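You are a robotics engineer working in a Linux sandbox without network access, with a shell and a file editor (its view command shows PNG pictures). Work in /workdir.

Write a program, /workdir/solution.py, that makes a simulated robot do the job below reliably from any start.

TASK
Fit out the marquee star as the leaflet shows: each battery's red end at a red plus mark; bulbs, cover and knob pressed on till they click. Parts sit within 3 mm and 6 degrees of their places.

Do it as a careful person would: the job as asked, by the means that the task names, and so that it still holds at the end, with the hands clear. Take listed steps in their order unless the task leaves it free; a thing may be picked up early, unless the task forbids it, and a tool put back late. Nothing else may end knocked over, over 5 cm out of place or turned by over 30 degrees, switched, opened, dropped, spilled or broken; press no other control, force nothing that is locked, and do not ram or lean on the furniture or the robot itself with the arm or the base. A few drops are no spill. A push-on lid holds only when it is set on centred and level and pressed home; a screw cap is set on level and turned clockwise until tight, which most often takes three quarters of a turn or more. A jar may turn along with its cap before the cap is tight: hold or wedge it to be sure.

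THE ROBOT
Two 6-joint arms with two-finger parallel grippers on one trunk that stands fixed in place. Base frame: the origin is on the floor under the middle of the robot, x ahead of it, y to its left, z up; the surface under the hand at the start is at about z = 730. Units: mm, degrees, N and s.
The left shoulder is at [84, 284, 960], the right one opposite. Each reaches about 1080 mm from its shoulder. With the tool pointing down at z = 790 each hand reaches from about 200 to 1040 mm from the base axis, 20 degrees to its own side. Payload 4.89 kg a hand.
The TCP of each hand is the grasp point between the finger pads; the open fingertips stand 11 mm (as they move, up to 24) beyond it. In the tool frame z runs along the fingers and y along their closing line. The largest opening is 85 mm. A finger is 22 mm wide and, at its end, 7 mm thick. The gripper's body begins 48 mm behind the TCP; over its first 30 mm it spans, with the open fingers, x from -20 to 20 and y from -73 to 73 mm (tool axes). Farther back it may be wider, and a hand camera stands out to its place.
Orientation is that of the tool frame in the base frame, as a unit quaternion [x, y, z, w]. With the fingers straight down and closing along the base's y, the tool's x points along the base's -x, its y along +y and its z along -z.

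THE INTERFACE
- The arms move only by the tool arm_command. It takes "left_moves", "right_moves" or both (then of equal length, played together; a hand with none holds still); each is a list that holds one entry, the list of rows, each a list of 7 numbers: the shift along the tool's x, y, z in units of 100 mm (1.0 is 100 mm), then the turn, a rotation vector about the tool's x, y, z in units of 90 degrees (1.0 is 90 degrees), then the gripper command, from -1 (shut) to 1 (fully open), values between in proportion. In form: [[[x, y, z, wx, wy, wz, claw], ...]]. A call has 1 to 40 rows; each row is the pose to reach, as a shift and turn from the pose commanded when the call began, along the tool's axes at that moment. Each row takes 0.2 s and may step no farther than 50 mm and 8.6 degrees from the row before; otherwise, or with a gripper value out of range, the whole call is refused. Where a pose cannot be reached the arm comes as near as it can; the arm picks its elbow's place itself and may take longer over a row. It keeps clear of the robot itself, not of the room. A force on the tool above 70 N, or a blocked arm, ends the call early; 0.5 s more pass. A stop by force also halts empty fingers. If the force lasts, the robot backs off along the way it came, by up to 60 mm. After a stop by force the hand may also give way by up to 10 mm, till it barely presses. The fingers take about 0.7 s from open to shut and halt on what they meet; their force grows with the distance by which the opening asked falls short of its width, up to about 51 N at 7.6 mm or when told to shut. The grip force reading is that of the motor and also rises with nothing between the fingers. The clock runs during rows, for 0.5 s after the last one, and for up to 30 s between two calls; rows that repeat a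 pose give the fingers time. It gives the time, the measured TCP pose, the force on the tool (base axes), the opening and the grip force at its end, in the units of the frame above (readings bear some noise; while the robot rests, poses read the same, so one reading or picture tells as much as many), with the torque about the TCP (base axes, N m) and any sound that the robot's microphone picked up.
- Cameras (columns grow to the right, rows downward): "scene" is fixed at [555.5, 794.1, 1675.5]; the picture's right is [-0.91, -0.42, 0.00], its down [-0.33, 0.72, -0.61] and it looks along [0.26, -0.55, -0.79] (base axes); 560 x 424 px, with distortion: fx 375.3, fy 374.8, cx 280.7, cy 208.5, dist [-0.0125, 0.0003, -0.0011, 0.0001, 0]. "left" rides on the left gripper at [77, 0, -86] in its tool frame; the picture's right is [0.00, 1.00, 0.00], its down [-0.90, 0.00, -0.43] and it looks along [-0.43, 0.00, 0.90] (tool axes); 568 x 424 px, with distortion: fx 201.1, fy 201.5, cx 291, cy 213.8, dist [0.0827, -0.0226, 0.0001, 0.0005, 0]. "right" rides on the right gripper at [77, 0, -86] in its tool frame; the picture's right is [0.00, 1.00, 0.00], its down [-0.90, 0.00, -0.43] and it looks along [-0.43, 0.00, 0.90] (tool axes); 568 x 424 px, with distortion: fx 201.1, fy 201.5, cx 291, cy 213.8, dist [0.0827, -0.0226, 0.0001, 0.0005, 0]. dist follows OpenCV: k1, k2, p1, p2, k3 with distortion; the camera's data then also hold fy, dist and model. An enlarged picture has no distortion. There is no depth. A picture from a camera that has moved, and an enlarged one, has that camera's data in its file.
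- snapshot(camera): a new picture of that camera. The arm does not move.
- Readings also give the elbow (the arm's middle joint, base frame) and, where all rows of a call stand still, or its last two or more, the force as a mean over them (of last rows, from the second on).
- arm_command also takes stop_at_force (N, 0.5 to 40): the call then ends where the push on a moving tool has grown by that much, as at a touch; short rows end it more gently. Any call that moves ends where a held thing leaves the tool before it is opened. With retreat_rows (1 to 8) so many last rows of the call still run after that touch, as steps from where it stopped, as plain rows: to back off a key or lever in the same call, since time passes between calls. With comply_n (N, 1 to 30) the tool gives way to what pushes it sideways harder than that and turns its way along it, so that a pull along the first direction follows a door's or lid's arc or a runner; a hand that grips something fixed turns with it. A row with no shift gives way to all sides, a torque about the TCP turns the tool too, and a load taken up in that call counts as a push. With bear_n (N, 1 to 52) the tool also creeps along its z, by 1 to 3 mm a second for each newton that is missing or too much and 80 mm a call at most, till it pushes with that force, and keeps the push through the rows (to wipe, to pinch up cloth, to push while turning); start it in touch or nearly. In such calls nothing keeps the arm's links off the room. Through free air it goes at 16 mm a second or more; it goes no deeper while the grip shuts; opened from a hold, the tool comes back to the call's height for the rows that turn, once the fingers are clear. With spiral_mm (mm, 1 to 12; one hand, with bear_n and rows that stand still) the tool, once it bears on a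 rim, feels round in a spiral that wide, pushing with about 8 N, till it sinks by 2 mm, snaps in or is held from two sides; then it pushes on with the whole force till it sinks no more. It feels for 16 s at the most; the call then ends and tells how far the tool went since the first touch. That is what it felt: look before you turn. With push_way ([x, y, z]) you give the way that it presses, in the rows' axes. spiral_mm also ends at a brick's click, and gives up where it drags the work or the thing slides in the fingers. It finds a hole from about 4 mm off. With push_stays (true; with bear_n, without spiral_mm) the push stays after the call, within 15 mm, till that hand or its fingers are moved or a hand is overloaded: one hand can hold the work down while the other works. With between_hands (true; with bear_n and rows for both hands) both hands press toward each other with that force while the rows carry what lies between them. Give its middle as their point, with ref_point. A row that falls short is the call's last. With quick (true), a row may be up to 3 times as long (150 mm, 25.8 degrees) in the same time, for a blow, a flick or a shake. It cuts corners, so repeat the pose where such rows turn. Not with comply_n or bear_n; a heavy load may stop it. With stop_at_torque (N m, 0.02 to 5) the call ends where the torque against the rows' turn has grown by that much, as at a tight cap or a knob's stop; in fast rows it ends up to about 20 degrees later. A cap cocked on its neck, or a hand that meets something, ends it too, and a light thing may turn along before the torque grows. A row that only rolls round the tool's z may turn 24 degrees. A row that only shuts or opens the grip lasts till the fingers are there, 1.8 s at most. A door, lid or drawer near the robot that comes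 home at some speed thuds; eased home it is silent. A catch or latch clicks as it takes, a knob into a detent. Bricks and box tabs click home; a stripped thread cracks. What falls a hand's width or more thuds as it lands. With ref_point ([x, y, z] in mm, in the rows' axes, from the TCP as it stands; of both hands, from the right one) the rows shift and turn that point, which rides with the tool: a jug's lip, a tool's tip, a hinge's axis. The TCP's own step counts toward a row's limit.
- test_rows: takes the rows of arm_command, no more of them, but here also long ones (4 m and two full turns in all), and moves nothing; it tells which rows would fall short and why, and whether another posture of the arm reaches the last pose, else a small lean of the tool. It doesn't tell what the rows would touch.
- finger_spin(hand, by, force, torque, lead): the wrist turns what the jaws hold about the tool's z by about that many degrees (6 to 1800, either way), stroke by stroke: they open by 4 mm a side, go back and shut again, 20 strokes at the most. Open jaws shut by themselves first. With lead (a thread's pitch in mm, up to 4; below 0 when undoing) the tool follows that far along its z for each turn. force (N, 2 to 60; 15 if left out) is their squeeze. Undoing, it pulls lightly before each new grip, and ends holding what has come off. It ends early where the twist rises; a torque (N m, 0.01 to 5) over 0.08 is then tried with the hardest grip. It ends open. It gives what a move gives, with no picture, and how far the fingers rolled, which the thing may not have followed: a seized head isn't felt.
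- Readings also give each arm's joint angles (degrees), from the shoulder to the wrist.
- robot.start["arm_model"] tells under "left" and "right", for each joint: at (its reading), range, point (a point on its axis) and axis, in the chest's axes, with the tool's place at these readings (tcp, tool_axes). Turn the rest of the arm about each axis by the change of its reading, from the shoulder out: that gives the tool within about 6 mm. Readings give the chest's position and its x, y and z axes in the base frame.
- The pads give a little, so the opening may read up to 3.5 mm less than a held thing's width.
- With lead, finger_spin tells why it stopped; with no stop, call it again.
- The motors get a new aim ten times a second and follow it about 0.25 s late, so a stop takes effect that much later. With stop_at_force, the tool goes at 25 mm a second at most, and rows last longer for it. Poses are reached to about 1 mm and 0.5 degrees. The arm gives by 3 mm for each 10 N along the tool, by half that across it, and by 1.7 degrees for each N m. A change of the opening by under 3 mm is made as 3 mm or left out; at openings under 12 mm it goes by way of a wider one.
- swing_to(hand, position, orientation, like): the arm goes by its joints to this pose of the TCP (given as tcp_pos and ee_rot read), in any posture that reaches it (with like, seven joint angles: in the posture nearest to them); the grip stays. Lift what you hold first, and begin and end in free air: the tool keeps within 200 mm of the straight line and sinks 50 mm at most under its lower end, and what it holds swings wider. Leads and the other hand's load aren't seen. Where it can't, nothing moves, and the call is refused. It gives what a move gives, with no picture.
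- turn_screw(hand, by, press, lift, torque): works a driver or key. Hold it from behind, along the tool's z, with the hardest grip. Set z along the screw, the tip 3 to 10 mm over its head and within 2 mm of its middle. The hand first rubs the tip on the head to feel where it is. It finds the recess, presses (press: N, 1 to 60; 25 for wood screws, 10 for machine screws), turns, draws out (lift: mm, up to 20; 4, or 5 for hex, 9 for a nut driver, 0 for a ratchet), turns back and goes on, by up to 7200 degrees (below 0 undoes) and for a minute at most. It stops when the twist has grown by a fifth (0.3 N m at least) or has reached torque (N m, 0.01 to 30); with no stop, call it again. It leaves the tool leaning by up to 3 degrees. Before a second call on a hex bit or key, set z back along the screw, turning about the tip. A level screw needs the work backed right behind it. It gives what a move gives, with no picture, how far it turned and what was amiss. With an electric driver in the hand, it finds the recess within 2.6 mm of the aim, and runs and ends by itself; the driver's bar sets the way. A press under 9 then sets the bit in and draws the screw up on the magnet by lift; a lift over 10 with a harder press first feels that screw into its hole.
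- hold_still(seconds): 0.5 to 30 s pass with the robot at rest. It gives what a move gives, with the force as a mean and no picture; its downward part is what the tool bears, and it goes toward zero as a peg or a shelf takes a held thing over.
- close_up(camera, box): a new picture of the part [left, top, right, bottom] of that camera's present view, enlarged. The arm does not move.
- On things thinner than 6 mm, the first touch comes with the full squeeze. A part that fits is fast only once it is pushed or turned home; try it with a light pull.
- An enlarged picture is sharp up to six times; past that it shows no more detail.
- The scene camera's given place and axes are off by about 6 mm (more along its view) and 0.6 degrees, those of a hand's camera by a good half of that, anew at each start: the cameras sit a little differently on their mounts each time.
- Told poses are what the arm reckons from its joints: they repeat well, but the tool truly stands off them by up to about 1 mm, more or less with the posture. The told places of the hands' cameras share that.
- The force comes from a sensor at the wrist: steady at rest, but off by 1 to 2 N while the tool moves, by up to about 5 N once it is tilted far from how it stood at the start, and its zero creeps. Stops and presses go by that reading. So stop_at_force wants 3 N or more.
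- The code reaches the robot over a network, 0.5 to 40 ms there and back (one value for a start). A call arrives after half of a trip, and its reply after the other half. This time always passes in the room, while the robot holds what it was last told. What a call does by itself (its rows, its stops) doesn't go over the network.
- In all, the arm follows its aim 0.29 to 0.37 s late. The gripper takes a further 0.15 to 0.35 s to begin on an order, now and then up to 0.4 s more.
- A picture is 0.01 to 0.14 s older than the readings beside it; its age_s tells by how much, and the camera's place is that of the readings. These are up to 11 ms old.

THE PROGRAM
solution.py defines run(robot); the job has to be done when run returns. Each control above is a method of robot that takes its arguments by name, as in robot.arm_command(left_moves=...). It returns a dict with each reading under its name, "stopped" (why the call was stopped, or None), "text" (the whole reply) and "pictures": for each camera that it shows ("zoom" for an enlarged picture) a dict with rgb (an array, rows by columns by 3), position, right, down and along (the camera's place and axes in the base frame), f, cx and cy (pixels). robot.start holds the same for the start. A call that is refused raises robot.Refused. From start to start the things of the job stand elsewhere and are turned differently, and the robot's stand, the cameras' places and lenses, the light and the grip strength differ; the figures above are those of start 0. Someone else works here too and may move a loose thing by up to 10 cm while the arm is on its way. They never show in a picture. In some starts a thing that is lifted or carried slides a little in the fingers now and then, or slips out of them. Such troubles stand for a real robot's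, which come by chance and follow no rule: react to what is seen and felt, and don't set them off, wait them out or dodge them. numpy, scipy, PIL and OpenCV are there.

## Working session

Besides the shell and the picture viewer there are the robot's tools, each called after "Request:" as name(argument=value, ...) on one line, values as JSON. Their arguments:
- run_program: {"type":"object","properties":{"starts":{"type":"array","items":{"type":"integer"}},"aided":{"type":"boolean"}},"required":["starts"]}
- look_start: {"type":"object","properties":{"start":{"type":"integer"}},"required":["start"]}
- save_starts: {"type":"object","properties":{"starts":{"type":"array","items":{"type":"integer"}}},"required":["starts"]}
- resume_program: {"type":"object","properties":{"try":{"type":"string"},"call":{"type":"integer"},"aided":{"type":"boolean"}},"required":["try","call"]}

Start 0 reads:
t: 0.0
left_tcp_pos: [499.5, 361.3, 1066.8]
left_ee_rot: [0.001, 1.0, 0.0, 0.0]
left_wrist_force: [0.0, 0.0, 0.0]
left_ft_torque: [0.0, 0.0, 0.0]
left_opening: 85.1
left_gripper_force: 0.1
left_joint angles: [-10.0, -8.5, 0.0, 109.0, 100.5, 90.0, -10.1]
left_elbow: [-1.1, 402.0, 1380.1]
right_tcp_pos: [621.3, -225.0, 1079.0]
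right_ee_rot: [0.0, 1.0, -0.001, 0.0]
right_wrist_force: [0.0, 0.0, 0.0]
right_ft_torque: [0.0, 0.0, 0.0]
right_opening: 85.1
right_gripper_force: 0.0
right_joint angles: [6.2, 12.3, 0.0, 85.6, 98.0, 90.1, 6.2]
right_elbow: [148.9, -403.0, 1375.0]
chest position: [-0.0, 0.2, 959.9]
chest axes: [[1.0, 0.0, 0.0], [0.0, 1.0, 0.0], [0.0, 0.0, 1.0]]
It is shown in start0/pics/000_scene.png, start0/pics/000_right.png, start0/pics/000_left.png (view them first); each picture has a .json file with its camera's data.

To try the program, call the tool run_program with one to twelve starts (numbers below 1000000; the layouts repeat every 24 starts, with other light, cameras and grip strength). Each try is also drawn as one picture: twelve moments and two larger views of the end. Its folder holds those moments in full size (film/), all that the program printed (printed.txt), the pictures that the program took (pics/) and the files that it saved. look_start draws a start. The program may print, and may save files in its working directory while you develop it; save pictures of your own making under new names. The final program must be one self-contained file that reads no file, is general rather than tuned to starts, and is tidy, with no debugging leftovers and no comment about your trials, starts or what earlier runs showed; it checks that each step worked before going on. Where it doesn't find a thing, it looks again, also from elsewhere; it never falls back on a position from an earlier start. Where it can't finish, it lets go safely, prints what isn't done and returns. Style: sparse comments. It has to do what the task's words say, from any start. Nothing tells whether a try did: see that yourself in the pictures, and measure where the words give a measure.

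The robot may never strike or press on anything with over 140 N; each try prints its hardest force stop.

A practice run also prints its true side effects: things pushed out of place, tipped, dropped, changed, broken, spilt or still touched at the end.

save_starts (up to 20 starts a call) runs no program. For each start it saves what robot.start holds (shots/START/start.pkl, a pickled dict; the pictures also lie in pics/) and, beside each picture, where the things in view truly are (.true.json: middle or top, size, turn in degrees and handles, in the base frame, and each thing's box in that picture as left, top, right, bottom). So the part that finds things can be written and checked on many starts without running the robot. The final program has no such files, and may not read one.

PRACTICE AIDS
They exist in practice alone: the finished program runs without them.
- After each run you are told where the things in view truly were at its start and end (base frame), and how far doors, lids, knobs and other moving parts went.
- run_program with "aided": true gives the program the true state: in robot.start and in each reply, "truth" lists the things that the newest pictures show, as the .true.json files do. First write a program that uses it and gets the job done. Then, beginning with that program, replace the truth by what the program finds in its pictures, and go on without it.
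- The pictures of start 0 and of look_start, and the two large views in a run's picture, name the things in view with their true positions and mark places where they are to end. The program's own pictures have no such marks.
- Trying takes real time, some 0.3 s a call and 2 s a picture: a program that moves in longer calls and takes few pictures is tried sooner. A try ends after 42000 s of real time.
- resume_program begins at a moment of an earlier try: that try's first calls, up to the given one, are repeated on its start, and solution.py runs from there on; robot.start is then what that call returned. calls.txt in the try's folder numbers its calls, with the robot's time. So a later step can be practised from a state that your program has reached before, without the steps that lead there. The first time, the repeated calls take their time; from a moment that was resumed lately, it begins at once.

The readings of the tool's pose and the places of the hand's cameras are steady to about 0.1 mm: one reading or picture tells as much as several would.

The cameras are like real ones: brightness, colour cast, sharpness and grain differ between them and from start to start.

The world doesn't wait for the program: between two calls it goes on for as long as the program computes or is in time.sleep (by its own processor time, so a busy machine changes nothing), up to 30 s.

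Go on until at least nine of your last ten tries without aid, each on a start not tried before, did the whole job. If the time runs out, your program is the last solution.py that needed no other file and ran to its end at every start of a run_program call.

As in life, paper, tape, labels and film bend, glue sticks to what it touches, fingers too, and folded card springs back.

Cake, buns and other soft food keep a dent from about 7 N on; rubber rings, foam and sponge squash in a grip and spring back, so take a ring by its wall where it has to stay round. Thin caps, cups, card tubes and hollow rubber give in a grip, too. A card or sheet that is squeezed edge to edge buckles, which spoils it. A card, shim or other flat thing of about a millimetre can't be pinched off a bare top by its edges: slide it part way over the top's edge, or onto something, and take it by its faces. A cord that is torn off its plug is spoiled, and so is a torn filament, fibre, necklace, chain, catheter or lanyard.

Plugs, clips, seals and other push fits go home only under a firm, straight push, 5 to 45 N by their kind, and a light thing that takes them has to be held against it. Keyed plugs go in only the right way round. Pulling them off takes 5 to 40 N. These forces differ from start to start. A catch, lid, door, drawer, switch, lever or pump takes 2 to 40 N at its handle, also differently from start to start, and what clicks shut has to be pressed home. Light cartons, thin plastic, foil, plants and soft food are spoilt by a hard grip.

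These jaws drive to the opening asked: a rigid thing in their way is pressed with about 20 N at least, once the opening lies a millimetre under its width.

```bash
cd /workdir; ls -laR . | head -60; cat start0/pics/*.json
```

```text
.:
total 16
drwxr-xr-x  4 agent agent 4096 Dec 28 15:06 .
drwxr-xr-x 22 root  root  4096 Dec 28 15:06 ..
drwxr-xr-x  2 agent agent 4096 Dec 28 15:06 pics
drwxr-xr-x  3 agent agent 4096 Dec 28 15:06 start0

./pics:
total 8
drwxr-xr-x 2 agent agent 4096 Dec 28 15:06 .
drwxr-xr-x 4 agent agent 4096 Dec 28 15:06 ..

./start0:
total 12
drwxr-xr-x 3 agent agent 4096 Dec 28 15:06 .
drwxr-xr-x 4 agent agent 4096 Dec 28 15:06 ..
drwxr-xr-x 2 agent agent 4096 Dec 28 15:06 pics

./start0/pics:
total 1068
drwxr-xr-x 2 agent agent   4096 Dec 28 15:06 .
drwxr-xr-x 3 agent agent   4096 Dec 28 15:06 ..
-rw-r--r-- 1 agent agent    272 Jan  1  1970 000_left.json
-rw-r--r-- 1 agent agent 342832 Jan  1  1970 000_left.png
-rw-r--r-- 1 agent agent    274 Jan  1  1970 000_right.json
-rw-r--r-- 1 agent agent 325534 Jan  1  1970 000_right.png
-rw-r--r-- 1 agent agent    272 Jan  1  1970 000_scene.json
-rw-r--r-- 1 agent agent 401006 Jan  1  1970 000_scene.png
{"position": [423.5, 361.8, 1152.6], "right": [0.0002, 1.0, -0.0015], "down": [0.9025, 0.0005, 0.4307], "along": [0.4307, -0.0015, -0.9025], "f": 201.1, "cx": 291.0, "cy": 213.8, "fy": 201.5, "dist": [0.0827, -0.0226, 0.0001, 0.0005, 0], "model": "radial", "age_s": 0.084}{"position": [543.9, -224.0, 1164.4], "right": [-0.0009, 1.0, -0.0036], "down": [0.9026, 0.0024, 0.4305], "along": [0.4305, -0.0028, -0.9026], "f": 201.1, "cx": 291.0, "cy": 213.8, "fy": 201.5, "dist": [0.0827, -0.0226, 0.0001, 0.0005, 0], "model": "radial", "age_s": 0.067}{"position": [555.5, 794.1, 1675.5], "right": [-0.9075, -0.42, 0.0], "down":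 [-0.3331, 0.7198, -0.609], "along": [0.2558, -0.5527, -0.7932], "f": 375.3, "cx": 280.7, "cy": 208.5, "fy": 374.8, "dist": [-0.0125, 0.0003, -0.0011, 0.0001, 0], "model": "radial", "age_s": 0.07}
```

View /workdir/start0/pics/000_scene.png

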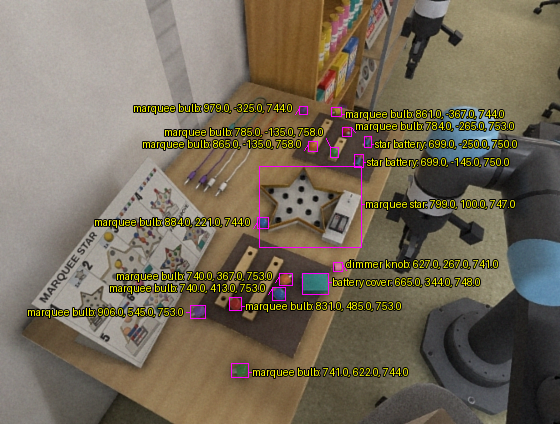

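View /workdir/start0/pics/000_left.png

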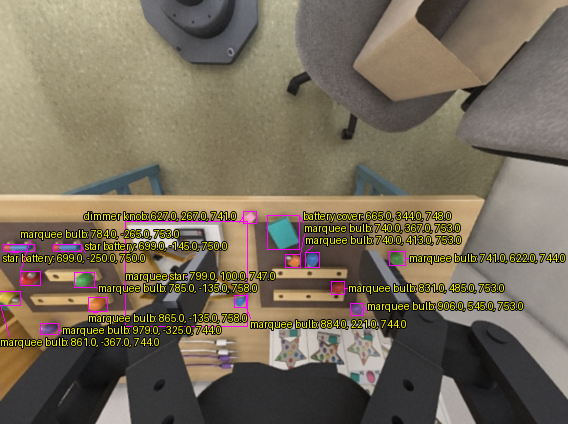

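View /workdir/start0/pics/000_right.png

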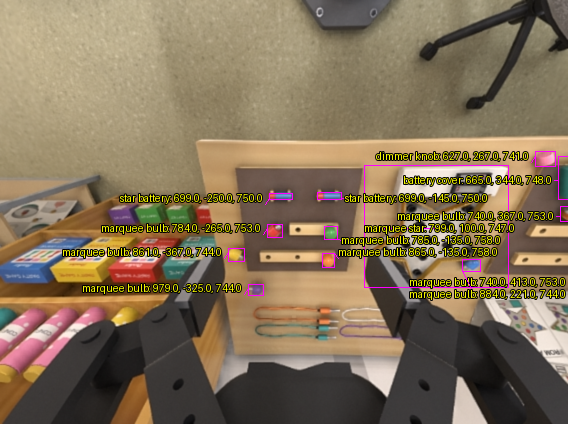

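Request:
save_starts(starts=[0,1,2,3,4,5,6,7,8,9,10,11])

```text
shots/0: start.pkl, pics/000_scene.true.json, pics/000_right.true.json, pics/000_left.true.json
shots/1: start.pkl, pics/000_scene.true.json, pics/000_right.true.json, pics/000_left.true.json
shots/2: start.pkl, pics/000_scene.true.json, pics/000_right.true.json, pics/000_left.true.json
shots/3: start.pkl, pics/000_scene.true.json, pics/000_right.true.json, pics/000_left.true.json
shots/4: start.pkl, pics/000_scene.true.json, pics/000_right.true.json, pics/000_left.true.json
shots/5: start.pkl, pics/000_scene.true.json, pics/000_right.true.json, pics/000_left.true.json
shots/6: start.pkl, pics/000_scene.true.json, pics/000_right.true.json, pics/000_left.true.json
shots/7: start.pkl, pics/000_scene.true.json, pics/000_right.true.json, pics/000_left.true.json
shots/8: start.pkl, pics/000_scene.true.json, pics/000_right.true.json, pics/000_left.true.json
shots/9: start.pkl, pics/000_scene.true.json, pics/000_right.true.json, pics/000_left.true.json
shots/10: start.pkl, pics/000_scene.true.json, pics/000_right.true.json, pics/000_left.true.json
shots/11: start.pkl, pics/000_scene.true.json, pics/000_right.true.json, pics/000_left.true.json
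```

```bash
cd /workdir; ls -la . shots shots/0 shots/0/pics; nproc; free -g; python3 -c "import cv2,scipy,numpy;print(cv2.__version__,scipy.__version__,numpy.__version__)"; pip list 2>/dev/null
```

```text
.:
total 20
drwxr-xr-x  5 agent agent 4096 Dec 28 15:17 .
drwxr-xr-x 22 root  root  4096 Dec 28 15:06 ..
drwxr-xr-x  2 agent agent 4096 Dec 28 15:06 pics
drwxr-xr-x 14 agent agent 4096 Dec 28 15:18 shots
drwxr-xr-x  3 agent agent 4096 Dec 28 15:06 start0

shots:
total 56
drwxr-xr-x 14 agent agent 4096 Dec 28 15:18 .
drwxr-xr-x  5 agent agent 4096 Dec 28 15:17 ..
drwxr-xr-x  3 agent agent 4096 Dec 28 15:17 0
drwxr-xr-x  3 agent agent 4096 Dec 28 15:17 1
drwxr-xr-x  3 agent agent 4096 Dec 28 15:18 10
drwxr-xr-x  3 agent agent 4096 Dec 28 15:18 11
drwxr-xr-x  3 agent agent 4096 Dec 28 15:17 2
drwxr-xr-x  3 agent agent 4096 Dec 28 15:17 3
drwxr-xr-x  3 agent agent 4096 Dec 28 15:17 4
drwxr-xr-x  3 agent agent 4096 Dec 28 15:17 5
drwxr-xr-x  3 agent agent 4096 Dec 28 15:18 6
drwxr-xr-x  3 agent agent 4096 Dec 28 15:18 7
drwxr-xr-x  3 agent agent 4096 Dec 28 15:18 8
drwxr-xr-x  3 agent agent 4096 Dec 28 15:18 9

shots/0:
total 2124
drwxr-xr-x  3 agent agent    4096 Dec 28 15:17 .
drwxr-xr-x 14 agent agent    4096 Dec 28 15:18 ..
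drwxr-xr-x  2 agent agent    4096 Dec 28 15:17 pics
-rw-r--r--  1 agent agent 2162269 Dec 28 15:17 start.pkl

shots/0/pics:
total 1068
drwxr-xr-x 2 agent agent   4096 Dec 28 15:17 .
drwxr-xr-x 3 agent agent   4096 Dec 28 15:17 ..
-rw-r--r-- 1 agent agent    272 Jan  1  1970 000_left.json
-rw-r--r-- 1 agent agent 335229 Jan  1  1970 000_left.png
-rw-r--r-- 1 agent agent   2766 Jan  1  1970 000_left.true.json
-rw-r--r-- 1 agent agent    274 Jan  1  1970 000_right.json
-rw-r--r-- 1 agent agent 321374 Jan  1  1970 000_right.png
-rw-r--r-- 1 agent agent   2693 Jan  1  1970 000_right.true.json
-rw-r--r-- 1 agent agent    272 Jan  1  1970 000_scene.json
-rw-r--r-- 1 agent agent 399605 Jan  1  1970 000_scene.png
-rw-r--r-- 1 agent agent   2780 Jan  1  1970 000_scene.true.json
2
               total        used        free      shared  buff/cache   available
Mem:               3           0           3           0           0           3
Swap:              0           0           0
4.12.0 1.16.1 2.3.5
```

```bash
cd /workdir; cat shots/0/pics/000_scene.true.json; echo; python3 -c "
import pickle
d=pickle.load(open('shots/0/start.pkl','rb'))
for k,v in d.items():
    if k=='pictures':
        for c,p in v.items(): print(c,{a:(b if a!='rgb' else b.shape) for a,b in p.items()})
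    else: print(k,v)
"; python3 --version; which gcc g++ cc; python3 -c "import torch" ; python3 -c "import sklearn"; python3 -c "import matplotlib"; python3 -c "import numba"
```

```text
{"time_s": 0.0, "things": [{"name": "marquee star", "centre": [799.0, 100.0, 747.0], "size": [276.0, 315.0, 34.0], "yaw": -90.0, "tilt": 0, "foot_top_z": [730.0, 764.0], "box": [259, 166, 361, 247]}, {"name": "star battery", "centre": [699.0, -145.0, 750.0], "size": [50.0, 14.0, 14.0], "yaw": -90.0, "tilt": 9, "foot_top_z": [742.0, 758.0], "box": [354, 154, 363, 167]}, {"name": "star battery", "centre": [699.0, -250.0, 750.0], "size": [50.0, 14.0, 14.0], "yaw": -90.0, "tilt": 9, "foot_top_z": [742.0, 758.0], "box": [364, 136, 371, 147]}, {"name": "marquee bulb", "centre": [861.0, -367.0, 744.0], "size": [28.0, 27.0, 38.0], "yaw": -36.0, "tilt": 90, "foot_top_z": [730.0, 757.0], "box": [331, 107, 341, 116]}, {"name": "marquee bulb", "centre": [831.0, 485.0, 753.0], "size": [28.0, 27.0, 38.0], "yaw": -111.0, "tilt": 90, "foot_top_z": [739.0, 766.0], "box": [229, 297, 241, 310]}, {"name": "marquee bulb", "centre": [785.0, -135.0, 758.0], "size": [28.0, 27.0, 38.0], "yaw": -90.0, "tilt": 0, "foot_top_z": [739.0, 777.0], "box": [330, 147, 338, 157]}, {"name": "marquee bulb", "centre": [906.0, 545.0, 753.0], "size": [28.0, 27.0, 38.0], "yaw": -37.0, "tilt": 90, "foot_top_z": [739.0, 766.0], "box": [190, 305, 205, 318]}, {"name": "marquee bulb", "centre": [865.0, -135.0, 758.0], "size": [28.0, 27.0, 38.0], "yaw": -90.0, "tilt": 0, "foot_top_z": [739.0, 777.0], "box": [308, 141, 317, 151]}, {"name": "marquee bulb", "centre": [740.0, 413.0, 753.0], "size": [28.0, 27.0, 38.0], "yaw": -111.0, "tilt": 90, "foot_top_z": [739.0, 766.0], "box": [272, 287, 285, 300]}, {"name": "marquee bulb", "centre":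 [784.0, -265.0, 753.0], "size": [28.0, 27.0, 38.0], "yaw": 46.0, "tilt": 90, "foot_top_z": [739.0, 766.0], "box": [342, 127, 351, 136]}, {"name": "marquee bulb", "centre": [741.0, 622.0, 744.0], "size": [28.0, 27.0, 38.0], "yaw": 125.0, "tilt": 90, "foot_top_z": [729.0, 759.0], "box": [231, 363, 248, 377]}, {"name": "marquee bulb", "centre": [979.0, -325.0, 744.0], "size": [28.0, 27.0, 38.0], "yaw": -6.0, "tilt": 90, "foot_top_z": [728.0, 760.0], "box": [299, 106, 307, 114]}, {"name": "marquee bulb", "centre": [740.0, 367.0, 753.0], "size": [28.0, 27.0, 38.0], "yaw": 149.0, "tilt": 90, "foot_top_z": [736.0, 769.0], "box": [279, 273, 292, 285]}, {"name": "marquee bulb", "centre": [884.0, 221.0, 744.0], "size": [28.0, 27.0, 38.0], "yaw": 60.0, "tilt": 90, "foot_top_z": [730.0, 757.0], "box": [257, 217, 268, 228]}, {"name": "battery cover", "centre": [665.0, 344.0, 748.0], "size": [69.0, 51.0, 19.0], "yaw": 25.0, "tilt": 0, "foot_top_z": [739.0, 758.0], "box": [302, 273, 328, 294]}, {"name": "dimmer knob", "centre": [627.0, 267.0, 741.0], "size": [22.0, 22.0, 18.0], "yaw": 125.0, "tilt": 90, "foot_top_z": [727.0, 754.0], "box": [333, 262, 342, 271]}]}
stopped None
text t: 0.0
left_tcp_pos: [499.5, 361.3, 1066.8]
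left_ee_rot: [0.001, 1.0, 0.0, 0.0]
left_wrist_force: [0.0, 0.0, 0.0]
left_ft_torque: [0.0, 0.0, 0.0]
left_opening: 85.1
left_gripper_force: 0.1
left_joint angles: [-10.0, -8.5, 0.0, 109.0, 100.5, 90.0, -10.1]
left_elbow: [-1.1, 402.0, 1380.1]
right_tcp_pos: [621.3, -225.0, 1079.0]
right_ee_rot: [0.0, 1.0, -0.001, 0.0]
right_wrist_force: [0.0, 0.0, 0.0]
right_ft_torque: [0.0, 0.0, 0.0]
right_opening: 85.1
right_gripper_force: 0.0
right_joint angles: [6.2, 12.3, 0.0, 85.6, 98.0, 90.1, 6.2]
right_elbow: [148.9, -403.0, 1375.0]
chest position: [-0.0, 0.2, 959.9]
chest axes: [[1.0, 0.0, 0.0], [0.0, 1.0, 0.0], [0.0, 0.0, 1.0]]
t 0.0
left_tcp_pos [499.5, 361.3, 1066.8]
left_ee_rot [0.001, 1.0, 0.0, 0.0]
left_wrist_force [0.0, 0.0, 0.0]
left_ft_torque [0.0, 0.0, 0.0]
left_opening 85.1
left_gripper_force 0.1
left_joint angles [-10.0, -8.5, 0.0, 109.0, 100.5, 90.0, -10.1]
left_elbow [-1.1, 402.0, 1380.1]
right_tcp_pos [621.3, -225.0, 1079.0]
right_ee_rot [0.0, 1.0, -0.001, 0.0]
right_wrist_force [0.0, 0.0, 0.0]
right_ft_torque [0.0, 0.0, 0.0]
right_opening 85.1
right_gripper_force 0.0
right_joint angles [6.2, 12.3, 0.0, 85.6, 98.0, 90.1, 6.2]
right_elbow [148.9, -403.0, 1375.0]
chest position [-0.0, 0.2, 959.9]
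chest axes [[1.0, 0.0, 0.0], [0.0, 1.0, 0.0], [0.0, 0.0, 1.0]]
scene {'position': array([ 555.5,  794.1, 1675.5]), 'right': array([-0.9075, -0.42  ,  0.    ]), 'down': array([-0.3331,  0.7198, -0.609 ]), 'along': array([ 0.2558, -0.5527, -0.7932]), 'f': 375.3, 'cx': 280.7, 'cy': 208.5, 'fy': 374.8, 'dist': array([-0.0125,  0.0003, -0.0011,  0.0001,  0.    ]), 'model': 'radial', 'age_s': 0.07, 'rgb': (424, 560, 3)}
right {'position': array([ 543.9, -224. , 1164.4]), 'right': array([-9.0e-04,  1.0e+00, -3.6e-03]), 'down': array([0.9026, 0.0024, 0.4305]), 'along': array([ 0.4305, -0.0028, -0.9026]), 'f': 201.1, 'cx': 291.0, 'cy': 213.8, 'fy': 201.5, 'dist': array([ 0.0827, -0.0226,  0.0001,  0.0005,  0.    ]), 'model': 'radial', 'age_s': 0.067, 'rgb': (424, 568, 3)}
left {'position': array([ 423.5,  361.8, 1152.6]), 'right': array([ 2.0e-04,  1.0e+00, -1.5e-03]), 'down': array([9.025e-01, 5.000e-04, 4.307e-01]), 'along': array([ 0.4307, -0.0015, -0.9025]), 'f': 201.1, 'cx': 291.0, 'cy': 213.8, 'fy': 201.5, 'dist': array([ 0.0827, -0.0226,  0.0001,  0.0005,  0.    ]), 'model': 'radial', 'age_s': 0.084, 'rgb': (424, 568, 3)}
arm_model {'left': {'at': [-10.01, -8.53, 0.0, 109.02, 100.52, 89.98, -10.07], 'range': [[-170.0, 170.0], [-95.0, 112.0], [0.0, 0.0], [2.0, 164.0], [-66.0, 273.0], [-170.0, 170.0], [-175.0, 175.0]], 'point': [[60.0, 420.0, 0.0], [84.0, 284.1, 0.0], [84.0, 284.1, 0.0], [-0.9, 402.1, 420.3], [378.7, 469.1, 348.9], [400.8, 344.1, 348.9], [499.3, 361.4, 249.0]], 'axis': [[0.0, 0.0, -1.0], [-0.1738, 0.9848, 0.0], [0.0, 0.0, 0.0], [-0.1738, 0.9848, 0.0], [0.1738, -0.9848, 0.0], [0.9848, 0.1738, 0.0004], [-0.0005, 0.0002, 1.0]], 'slides': [False, False, False, False, False, False, False], 'tcp': [499.4, 361.4, 106.9], 'tool_axes': [[-1.0, 0.001, -0.0005], [0.001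, 1.0, -0.0002], [0.0005, -0.0002, -1.0]]}, 'right': {'at': [6.19, 12.33, 0.0, 85.63, 97.95, 90.13, 6.2], 'range': [[-170.0, 170.0], [-95.0, 112.0], [0.0, 0.0], [2.0, 164.0], [-66.0, 273.0], [-170.0, 170.0], [-175.0, 175.0]], 'point': [[60.0, -420.0, 0.0], [45.1, -282.8, 0.0], [45.1, -282.8, 0.0], [149.5, -403.3, 415.2], [535.4, -361.4, 360.9], [521.7, -235.1, 360.9], [621.2, -224.6, 260.9]], 'axis': [[0.0, 0.0, 1.0], [-0.1079, 0.9942, 0.0], [0.0, 0.0, 0.0], [-0.1079, 0.9942, 0.0], [0.1079, -0.9942, 0.0], [-0.9942, -0.1079, 0.0001], [0.0001, -0.0022, -1.0]], 'slides': [False, False, False, False, False, False, False], 'tcp': [621.2, -224.9, 118.9], 'tool_axes': [[-1.0, 0.0001, -0.0001], [0.0001, 1.0, -0.0022], [0.0001, -0.0022, -1.0]]}}
Python 3.13.15which: no gcc in (/usr/local/sbin:/usr/local/bin:/usr/sbin:/usr/bin:/sbin:/bin)
which: no g++ in (/usr/local/sbin:/usr/local/bin:/usr/sbin:/usr/bin:/sbin:/bin)
which: no cc in (/usr/local/sbin:/usr/local/bin:/usr/sbin:/usr/bin:/sbin:/bin)
Traceback (most recent call last):
  File "<string>", line 1, in <module>
    import torch
ModuleNotFoundError: No module named 'torch'
Traceback (most recent call last):
  File "<string>", line 1, in <module>
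    import sklearn
ModuleNotFoundError: No module named 'sklearn'
Traceback (most recent call last):
  File "<string>", line 1, in <module>
    import matplotlib
ModuleNotFoundError: No module named 'matplotlib'
Traceback (most recent call last):
  File "<string>", line 1, in <module>
    import numba
ModuleNotFoundError: No module named 'numba'
```

Request:
save_starts(starts=[12,13,14,15,16,17,18,19,20,21,22,23])

```text
shots/12: start.pkl, pics/000_scene.true.json, pics/000_right.true.json, pics/000_left.true.json
shots/13: start.pkl, pics/000_scene.true.json, pics/000_right.true.json, pics/000_left.true.json
shots/14: start.pkl, pics/000_scene.true.json, pics/000_right.true.json, pics/000_left.true.json
shots/15: start.pkl, pics/000_scene.true.json, pics/000_right.true.json, pics/000_left.true.json
shots/16: start.pkl, pics/000_scene.true.json, pics/000_right.true.json, pics/000_left.true.json
shots/17: start.pkl, pics/000_scene.true.json, pics/000_right.true.json, pics/000_left.true.json
shots/18: start.pkl, pics/000_scene.true.json, pics/000_right.true.json, pics/000_left.true.json
shots/19: start.pkl, pics/000_scene.true.json, pics/000_right.true.json, pics/000_left.true.json
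shots/20: start.pkl, pics/000_scene.true.json, pics/000_right.true.json, pics/000_left.true.json
shots/21: start.pkl, pics/000_scene.true.json, pics/000_right.true.json, pics/000_left.true.json
shots/22: start.pkl, pics/000_scene.true.json, pics/000_right.true.json, pics/000_left.true.json
shots/23: start.pkl, pics/000_scene.true.json, pics/000_right.true.json, pics/000_left.true.json
```

View /workdir/shots/0/pics/000_scene.png

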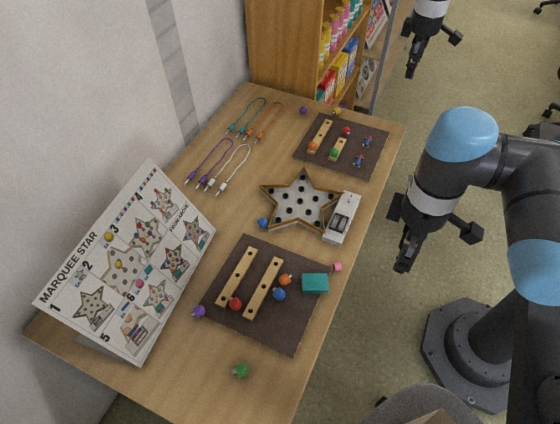

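```bash
cd /workdir; mkdir -p tmp; cat > tmp/mont.py <<'E'
import cv2,numpy as np,sys
for k in range(4):
    ims=[cv2.imread(f'shots/{i}/pics/000_scene.png') for i in range(6*k,6*k+6)]
    print([i.shape for i in ims])
    ims=[cv2.resize(i,(560,424)) for i in ims]
    cv2.imwrite(f'tmp/m{k}.png',np.vstack([np.hstack(ims[:3]),np.hstack(ims[3:])]))
E
python3 tmp/mont.py
cat > tmp/tr.py <<'E'
import json,pickle
for s in range(24):
    th={}
    for c in('scene','left','right'):
        for t in json.load(open(f'shots/{s}/pics/000_{c}.true.json'))['things']:
            th[(t['name'],tuple(t['centre']))]=t
    d=pickle.load(open(f'shots/{s}/start.pkl','rb'))
    st=[t for t in th.values() if t['name']=='marquee star'][0]
    b=[t for t in th.values() if 'bulb' in t['name']]
    print(s,'star',st['centre'],st['size'],st['yaw'],'nb',len(b),'up',sum(t['tilt']<20 for t in b),b[0]['size'],[ (t['name'][-5:],[int(x) for x in t['centre']],int(t['yaw']),t['tilt']) for t in th.values() if 'marquee' not in t['name']])
E
python3 tmp/tr.py
```

```text
[(424, 560, 3), (424, 560, 3), (424, 560, 3), (424, 560, 3), (424, 560, 3), (424, 560, 3)]
[(424, 560, 3), (424, 560, 3), (424, 560, 3), (424, 560, 3), (424, 560, 3), (424, 560, 3)]
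[(424, 560, 3), (424, 560, 3), (424, 560, 3), (424, 560, 3), (424, 560, 3), (424, 560, 3)]
[(424, 560, 3), (424, 560, 3), (424, 560, 3), (424, 560, 3), (424, 560, 3), (424, 560, 3)]
0 star [799.0, 100.0, 747.0] [276.0, 315.0, 34.0] -90.0 nb 11 up 2 [28.0, 27.0, 38.0] [('ttery', [699, -145, 750], -90, 9), ('ttery', [699, -250, 750], -90, 9), ('cover', [665, 344, 748], 25, 0), (' knob', [627, 267, 741], 125, 90)]
1 star [801.0, 104.0, 747.0] [276.0, 315.0, 34.0] -93.0 nb 11 up 0 [28.0, 27.0, 38.0] [('ttery', [699, -145, 750], -90, 9), ('ttery', [699, -250, 750], -90, 9), ('cover', [631, 316, 747], -151, 10), (' knob', [625, 496, 741], 94, 90)]
2 star [844.0, 105.0, 747.0] [276.0, 315.0, 34.0] -93.0 nb 11 up 2 [28.0, 27.0, 38.0] [('ttery', [729, -138, 750], -92, 8), ('ttery', [725, -243, 750], -92, 8), ('cover', [705, 355, 748], -119, 0), (' knob', [712, 488, 748], 38, 0)]
3 star [799.0, 50.0, 747.0] [276.0, 315.0, 34.0] -90.0 nb 11 up 0 [28.0, 27.0, 38.0] [('ttery', [693, -197, 750], -94, 9), ('ttery', [686, -302, 750], -94, 9), ('cover', [642, 276, 745], -105, 10), (' knob', [822, 254, 748], 18, 0)]
4 star [799.0, 50.0, 747.0] [276.0, 315.0, 34.0] -90.0 nb 11 up 0 [28.0, 27.0, 38.0] [('ttery', [688, -210, 750], -89, 9), ('ttery', [689, -315, 750], -89, 8), ('cover', [627, 341, 747], -171, 12), (' knob', [681, 220, 739], -47, 0)]
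5 star [793.0, 101.0, 747.0] [276.0, 315.0, 34.0] -91.0 nb 11 up 2 [28.0, 27.0, 38.0] [('ttery', [683, -136, 750], -95, 9), ('ttery', [675, -240, 750], -95, 9), ('cover', [648, 304, 748], 154, 0), (' knob', [741, 493, 748], -1, 0)]
6 star [780.0, 48.0, 747.0] [276.0, 315.0, 34.0] -93.0 nb 11 up 2 [28.0, 27.0, 38.0] [('ttery', [675, -226, 750], -85, 9), ('ttery', [685, -330, 750], -85, 8), ('cover', [634, 352, 746], -1, 11), (' knob', [787, 218, 741], -166, 90)]
7 star [799.0, 50.0, 747.0] [276.0, 315.0, 34.0] -90.0 nb 11 up 0 [28.0, 27.0, 38.0] [('ttery', [683, -228, 750], -87, 9), ('ttery', [688, -333, 750], -87, 9), ('cover', [643, 325, 748], 83, 0), (' knob', [674, 216, 739], 65, 0)]
8 star [899.0, 7.0, 747.0] [276.0, 315.0, 34.0] -93.0 nb 11 up 2 [28.0, 27.0, 38.0] [('ttery', [779, -235, 750], -94, 8), ('ttery', [773, -340, 750], -94, 8), ('cover', [793, 377, 748], 50, 0), (' knob', [715, 279, 741], -97, 90)]
9 star [830.0, 111.0, 747.0] [276.0, 315.0, 34.0] -87.0 nb 11 up 1 [28.0, 27.0, 38.0] [('ttery', [722, -174, 750], -85, 9), ('ttery', [732, -278, 750], -85, 9), ('cover', [721, 426, 748], -17, 0), (' knob', [672, 289, 739], -132, 0)]
10 star [880.0, 114.0, 747.0] [276.0, 315.0, 34.0] -91.0 nb 11 up 0 [28.0, 27.0, 38.0] [('ttery', [774, -141, 750], -89, 9), ('ttery', [776, -246, 750], -89, 9), ('cover', [765, 319, 748], -82, 0), (' knob', [764, 427, 748], -6, 0)]
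11 star [799.0, 100.0, 747.0] [276.0, 315.0, 34.0] -90.0 nb 11 up 3 [28.0, 27.0, 38.0] [('ttery', [699, -145, 750], -90, 9), ('ttery', [699, -250, 750], -90, 9), ('cover', [664, 286, 747], -11, 11), (' knob', [641, 411, 748], 135, 0)]
12 star [792.0, 152.0, 747.0] [276.0, 315.0, 34.0] -91.0 nb 11 up 0 [28.0, 27.0, 38.0] [('ttery', [688, -95, 750], -85, 9), ('ttery', [698, -200, 750], -85, 8), ('cover', [656, 480, 748], 127, 0), (' knob', [622, 369, 739], 7, 0)]
13 star [849.0, 100.0, 747.0] [276.0, 315.0, 34.0] -90.0 nb 11 up 0 [28.0, 27.0, 38.0] [('ttery', [734, -176, 750], -83, 9), ('ttery', [748, -281, 750], -83, 9), ('cover', [706, 493, 748], 1, 0), (' knob', [761, 282, 748], 170, 0)]
14 star [799.0, 50.0, 747.0] [276.0, 315.0, 34.0] -90.0 nb 11 up 0 [28.0, 27.0, 38.0] [('ttery', [685, -204, 750], -87, 9), ('ttery', [691, -309, 750], -87, 9), ('cover', [678, 229, 748], 0, 0), (' knob', [636, 385, 748], -146, 0)]
15 star [801.0, 50.0, 747.0] [276.0, 315.0, 34.0] -92.0 nb 11 up 1 [28.0, 27.0, 38.0] [('ttery', [678, -237, 750], -85, 9), ('ttery', [686, -341, 750], -85, 9), ('cover', [688, 288, 748], -89, 0), (' knob', [627, 296, 739], 118, 0)]
16 star [792.0, 62.0, 747.0] [276.0, 315.0, 34.0] -91.0 nb 11 up 1 [28.0, 27.0, 38.0] [('ttery', [699, -195, 750], -90, 9), ('ttery', [699, -300, 750], -90, 9), ('cover', [660, 396, 748], -161, 0), (' knob', [642, 269, 748], -127, 0)]
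17 star [881.0, 97.0, 747.0] [276.0, 315.0, 34.0] -93.0 nb 11 up 0 [28.0, 27.0, 38.0] [('ttery', [799, -145, 750], -90, 9), ('ttery', [799, -250, 750], -90, 8), ('cover', [790, 344, 748], -35, 0), (' knob', [840, 279, 748], -69, 0)]
18 star [782.0, 99.0, 747.0] [276.0, 315.0, 34.0] -96.0 nb 11 up 0 [28.0, 27.0, 38.0] [('ttery', [697, -142, 750], -91, 9), ('ttery', [696, -247, 750], -91, 9), ('cover', [700, 360, 748], -90, 0), (' knob', [625, 345, 741], 88, 90)]
19 star [786.0, 56.0, 747.0] [276.0, 315.0, 34.0] -87.0 nb 11 up 2 [28.0, 27.0, 38.0] [('ttery', [678, -181, 750], -90, 9), ('ttery', [678, -286, 750], -90, 9), ('cover', [647, 310, 748], -54, 0), (' knob', [791, 243, 748], 26, 0)]
20 star [899.0, 50.0, 747.0] [276.0, 315.0, 34.0] -90.0 nb 11 up 0 [28.0, 27.0, 38.0] [('ttery', [799, -195, 750], -90, 9), ('ttery', [799, -300, 750], -90, 8), ('cover', [743, 315, 748], -127, 0), (' knob', [882, 229, 748], 25, 0)]
21 star [857.0, 105.0, 747.0] [276.0, 315.0, 34.0] -93.0 nb 11 up 0 [28.0, 27.0, 38.0] [('ttery', [731, -165, 750], -85, 9), ('ttery', [740, -269, 750], -85, 9), ('cover', [768, 319, 748], 171, 0), (' knob', [714, 390, 748], -42, 0)]
22 star [857.0, 57.0, 747.0] [276.0, 315.0, 34.0] -91.0 nb 11 up 1 [28.0, 27.0, 38.0] [('ttery', [749, -195, 750], -90, 8), ('ttery', [749, -300, 750], -90, 9), ('cover', [748, 290, 748], -159, 0), (' knob', [678, 398, 748], -80, 0)]
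23 star [801.0, 153.0, 747.0] [276.0, 315.0, 34.0] -89.0 nb 11 up 0 [28.0, 27.0, 38.0] [('ttery', [678, -120, 750], -87, 8), ('ttery', [684, -225, 750], -87, 9), ('cover', [664, 352, 748], 129, 0), (' knob', [653, 472, 748], 122, 0)]
```

View /workdir/tmp/m0.png

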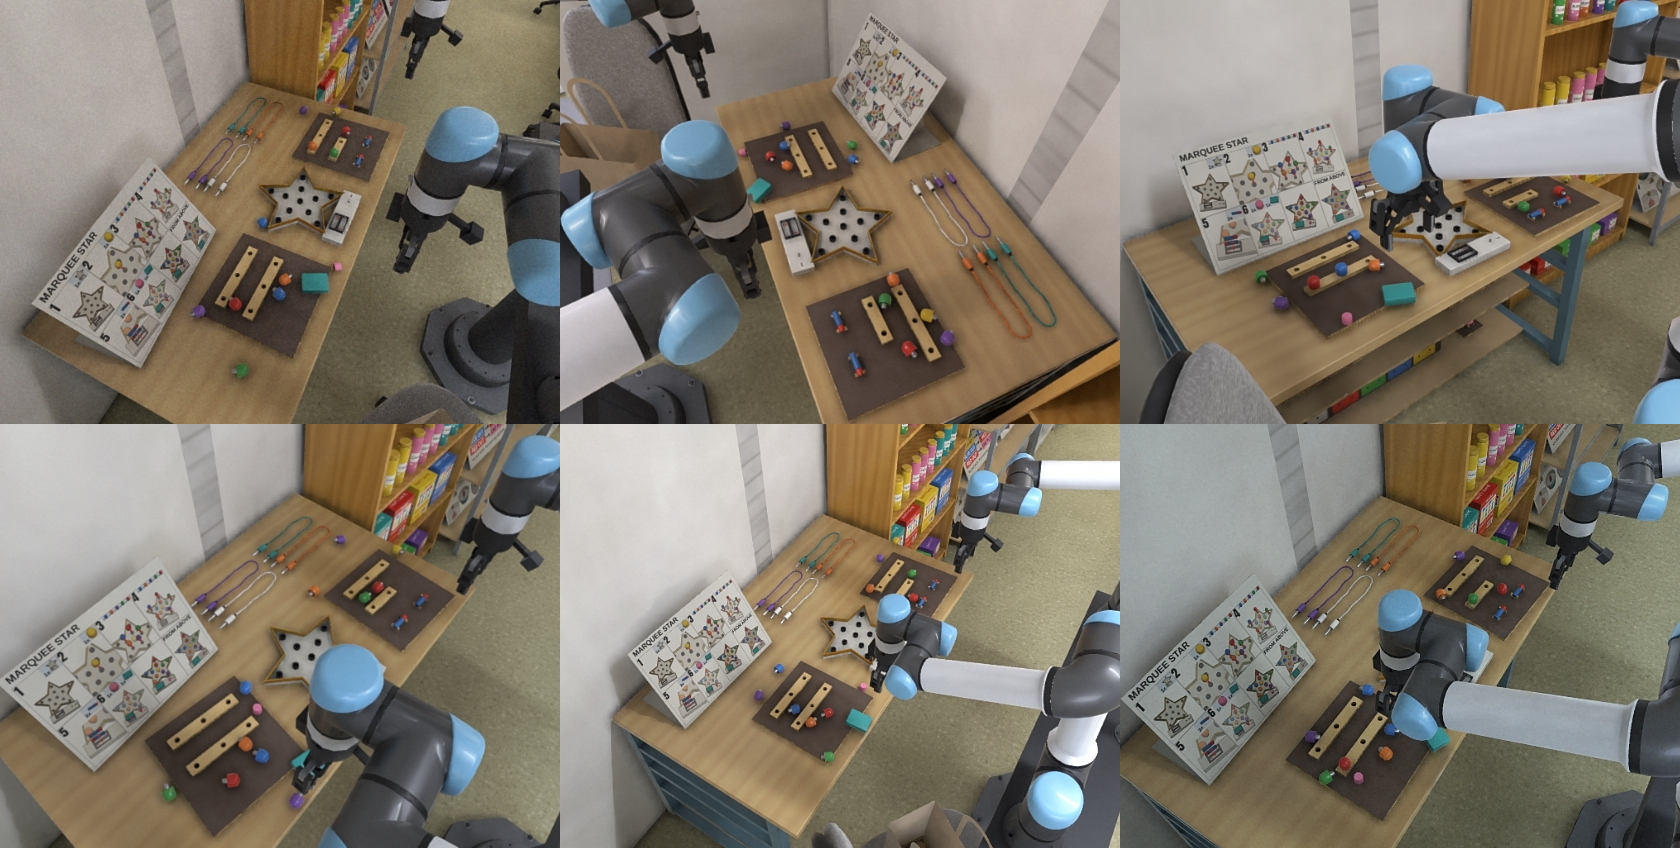

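```bash
cd /workdir; cat > lib0.py <<'E'
import numpy as np, cv2, pickle
from scipy.spatial.transform import Rotation as Rot

def down(yaw=0.0, pitch=0.0):
    return (Rot.from_euler('z', yaw, degrees=True) * Rot.from_euler('y', 180 - pitch, degrees=True)).as_matrix()

class Bot:
    def __init__(s, robot):
        s.r = robot; s.last = robot.start
        s.p = {h: np.array(robot.start[h + '_tcp_pos'], float) for h in ('left', 'right')}
        s.R = {h: Rot.from_quat(robot.start[h + '_ee_rot']).as_matrix() for h in ('left', 'right')}
        s.g = {h: 1.0 for h in ('left', 'right')}
    def move(s, h, p=None, R=None, g=None, step=45, hold=0, **kw):
        p0, R0 = s.p[h], s.R[h]
        p = p0 if p is None else np.array(p, float); R = R0 if R is None else R
        if g is not None: s.g[h] = g
        d = R0.T @ (p - p0); w = Rot.from_matrix(R0.T @ R).as_rotvec(degrees=True)
        n = int(max(1, np.ceil(np.linalg.norm(d) / step), np.ceil(np.linalg.norm(w) / 8)))
        rows = [[*map(float, d * k / n / 100), *map(float, w * k / n / 90), float(s.g[h])] for k in range(1, n + 1)]
        rows += [rows[-1]] * hold
        s.last = s.r.arm_command(**{h + '_moves': [rows]}, **kw)
        s.p[h], s.R[h] = p, R
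        if s.last['stopped']:
            s.p[h] = np.array(s.last[h + '_tcp_pos']); s.R[h] = Rot.from_quat(s.last[h + '_ee_rot']).as_matrix()
        return s.last
E
cat lib0.py > solution.py; cat >> solution.py <<'E'
def run(robot):
    b = Bot(robot)
    print(dir(robot))
    print(robot.start.get('truth'))
    r = b.move('left', [830, 420, 1050], down(0, 30))
    print(r['text'], r.keys(), r['pictures'].keys())
    r = robot.snapshot(camera='left'); print(r['text'], r.keys())
    r = robot.close_up(camera='left', box=[140, 100, 440, 324]); print(r['text'], {k:(v if k!='rgb' else v.shape) for k,v in r['pictures']['zoom'].items()})
    r = b.move('left', [760, 400, 950], down(0, -20))
    robot.snapshot(camera='left')
    r = b.move('right', [800, 100, 900], down(0, -20))
    robot.snapshot(camera='right')
    robot.close_up(camera='right', box=[140, 60, 440, 284])
    r = b.move('right', [800, -200, 900], down(0, -20))
    robot.snapshot(camera='right')
    robot.close_up(camera='right', box=[140, 60, 440, 284])
    print(r['text'])
E
```

```text
(no output)
```

Request:
run_program(starts=[0], aided=true)

```text
start 0: the program ran to its end; ended at 10 s after 11 calls; force stops 0; side effects: none; picture: runs/003_start0/film.png
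truly, at the start (base frame, mm): marquee star middle [799.0, 100.0, 747.0], turned -90.0 degrees; star battery middle [699.0, -145.0, 750.0], turned -90.0 degrees; star battery middle [699.0, -250.0, 750.0], turned -90.0 degrees; marquee bulb middle [861.0, -367.0, 744.0], turned -36.0 degrees; marquee bulb middle [831.0, 485.0, 753.0], turned -111.0 degrees; marquee bulb middle [785.0, -135.0, 758.0], turned -90.0 degrees; marquee bulb middle [906.0, 545.0, 753.0], turned -37.0 degrees; marquee bulb middle [865.0, -135.0, 758.0], turned -90.0 degrees; marquee bulb middle [740.0, 413.0, 753.0], turned -111.0 degrees; marquee bulb middle [784.0, -265.0, 753.0], turned 46.0 degrees; marquee bulb middle [741.0, 622.0, 744.0], turned 125.0 degrees; marquee bulb middle [979.0, -325.0, 744.0], turned -6.0 degrees; marquee bulb middle [740.0, 367.0, 753.0], turned 149.0 degrees; marquee bulb middle [884.0, 221.0, 744.0], turned 60.0 degrees; battery cover middle [665.0, 344.0, 748.0], turned 25.0 degrees; dimmer knob middle [627.0, 267.0, 741.0], turned 125.0 degrees
truly, at the end (base frame, mm): marquee star middle [799.0, 100.0, 747.0], turned -90.0 degrees; star battery middle [699.0, -145.0, 750.0], turned -90.0 degrees; star battery middle [699.0, -250.0, 750.0], turned -90.0 degrees; marquee bulb middle [861.0, -367.0, 744.0], turned -36.0 degrees; marquee bulb middle [831.0, 485.0, 753.0], turned -111.0 degrees; marquee bulb middle [785.0, -135.0, 758.0], turned -90.0 degrees; marquee bulb middle [906.0, 545.0, 753.0], turned -37.0 degrees; marquee bulb middle [865.0, -135.0, 758.0], turned -90.0 degrees; marquee bulb middle [740.0, 413.0, 753.0], turned -111.0 degrees; marquee bulb middle [784.0, -265.0, 753.0], turned 46.0 degrees; marquee bulb middle [741.0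, 622.0, 744.0], turned 125.0 degrees; marquee bulb middle [979.0, -325.0, 744.0], turned -6.0 degrees; marquee bulb middle [740.0, 367.0, 753.0], turned 149.0 degrees; battery cover middle [665.0, 344.0, 748.0], turned 25.0 degrees; dimmer knob middle [627.0, 267.0, 741.0], turned 125.0 degrees; right bulb board middle [780.0, -210.0, 739.0], turned -90.0 degrees
758.0]}, {'name': 'dimmer knob', 'centre': [627.0, 267.0, 741.0], 'size': [22.0, 22.0, 18.0], 'yaw': 125.0, 'tilt': 90, 'foot_top_z': [727.0, 754.0]}]
t: 2.4
left_tcp_pos: [829.9, 420.4, 1049.7]
left_ee_rot: [0.001, 0.966, 0.0, 0.258]
left_wrist_force: [0.0, -1.9, 0.0]
left_ft_torque: [0.26, 0.0, 0.16]
left_opening: 85.1
left_gripper_force: 0.1
left_joint angles: [-12.0, 25.0, 0.0, 85.0, 139.4, 84.1, -10.5]
left_elbow: [238.0, 449.8, 1345.0]
right_tcp_pos: [621.4, -225.0, 1078.9]
right_ee_rot: [0.0, 1.0, -0.001, 0.0]
right_wrist_force: [-0.1, 0.1, -0.1]
right_ft_torque: [-0.01, -0.03, 0.0]
right_opening: 85.1
right_gripper_force: 0.1
right_joint angles: [6.2, 12.3, 0.0, 85.6, 98.0, 90.1, 6.2]
right_elbow: [148.9, -403.0, 1375.0]
left joints allow a turn about the tool's z of: [160.0, -180.0]
chest position: [0.1, 0.3, 959.9]
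chest axes: [[1.0, -0.0001, -0.0001], [0.0001, 1.0, 0.0], [0.0001, 0.0, 1.0]] dict_keys(['stopped', 'text', 't', 'left_tcp_pos', 'left_ee_rot', 'left_wrist_force', 'left_ft_torque', 'left_opening', 'left_gripper_force', 'left_joint angles', 'left_elbow', 'right_tcp_pos', 'right_ee_rot', 'right_wrist_force', 'right_ft_torque', 'right_opening', 'right_gripper_force', 'right_joint angles', 'right_elbow', "left joints allow a turn about the tool's z of", 'chest position', 'chest axes', 'truth', 'pictures']) dict_keys([])
taken dict_keys(['stopped', 'text', 'taken', 'truth', 'pictures'])
1.93 times; it has an f, cx and cy of its own {'position': array([ 721.4,  421. , 1085.9]), 'right': array([ 7.0e-04,  1.0e+00, -1.6e-03]), 'down': array([0.5664, 0.001 , 0.8241]), 'along': array([ 0.8241, -0.0015, -0.5664]), 'f': 387.4, 'cx': 286.0, 'cy': 213.9, 'age_s': 0.088, 'rgb': (421, 568, 3)}
t: 9.5
left_tcp_pos: [759.9, 400.3, 950.5]
left_ee_rot: [0.0, 0.985, -0.002, -0.173]
left_wrist_force: [0.2, 0.5, -0.5]
left_ft_torque: [-0.07, 0.09, 0.03]
left_opening: 85.1
left_gripper_force: 0.0
left_joint angles: [-8.5, 42.9, 0.0, 55.8, 78.9, 92.7, -8.0]
left_elbow: [347.1, 456.0, 1271.1]
right_tcp_pos: [760.9, -268.9, 936.8]
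right_ee_rot: [-0.001, 0.991, 0.002, -0.135]
right_wrist_force: [0.3, 1.0, -0.2]
right_ft_torque: [-0.12, 0.07, 0.03]
right_opening: 85.1
right_gripper_force: 0.1
right_joint angles: [1.2, 42.6, 0.0, 58.6, 85.8, 89.5, 1.1]
right_elbow: [347.0, -407.0, 1273.1]
right joints allow a turn about the tool's z of: [170.0, -170.0]
chest position: [-0.0, 0.2, 959.9]
chest axes: [[1.0, -0.0002, 0.0], [0.0002, 1.0, -0.0001], [0.0, 0.0001, 1.0]]
```

Request:
look_start(start=2)

```text
t: 0.0
left_tcp_pos: [578.1, 427.2, 1009.4]
left_ee_rot: [0.0, 1.0, 0.0, 0.0]
left_wrist_force: [0.0, 0.0, 0.0]
left_ft_torque: [0.0, 0.0, 0.0]
left_opening: 85.1
left_gripper_force: 0.1
left_joint angles: [-15.8, 4.3, 0.0, 105.4, 109.7, 90.0, -15.8]
left_elbow: [92.0, 422.0, 1383.9]
right_tcp_pos: [547.1, -121.5, 1031.6]
right_ee_rot: [0.0, 1.0, 0.0, 0.0]
right_wrist_force: [0.0, 0.0, 0.0]
right_ft_torque: [0.0, 0.0, 0.0]
right_opening: 85.1
right_gripper_force: 0.1
right_joint angles: [17.9, 10.5, 0.0, 94.9, 105.4, 90.0, 17.9]
right_elbow: [130.9, -390.0, 1378.0]
chest position: [-0.0, -0.1, 959.9]
chest axes: [[1.0, 0.0, 0.0], [0.0, 1.0, 0.0], [0.0, 0.0, 1.0]]
pictures: runs/004_start2/pics/000_scene.png, runs/004_start2/pics/000_right.png, runs/004_start2/pics/000_left.png
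```

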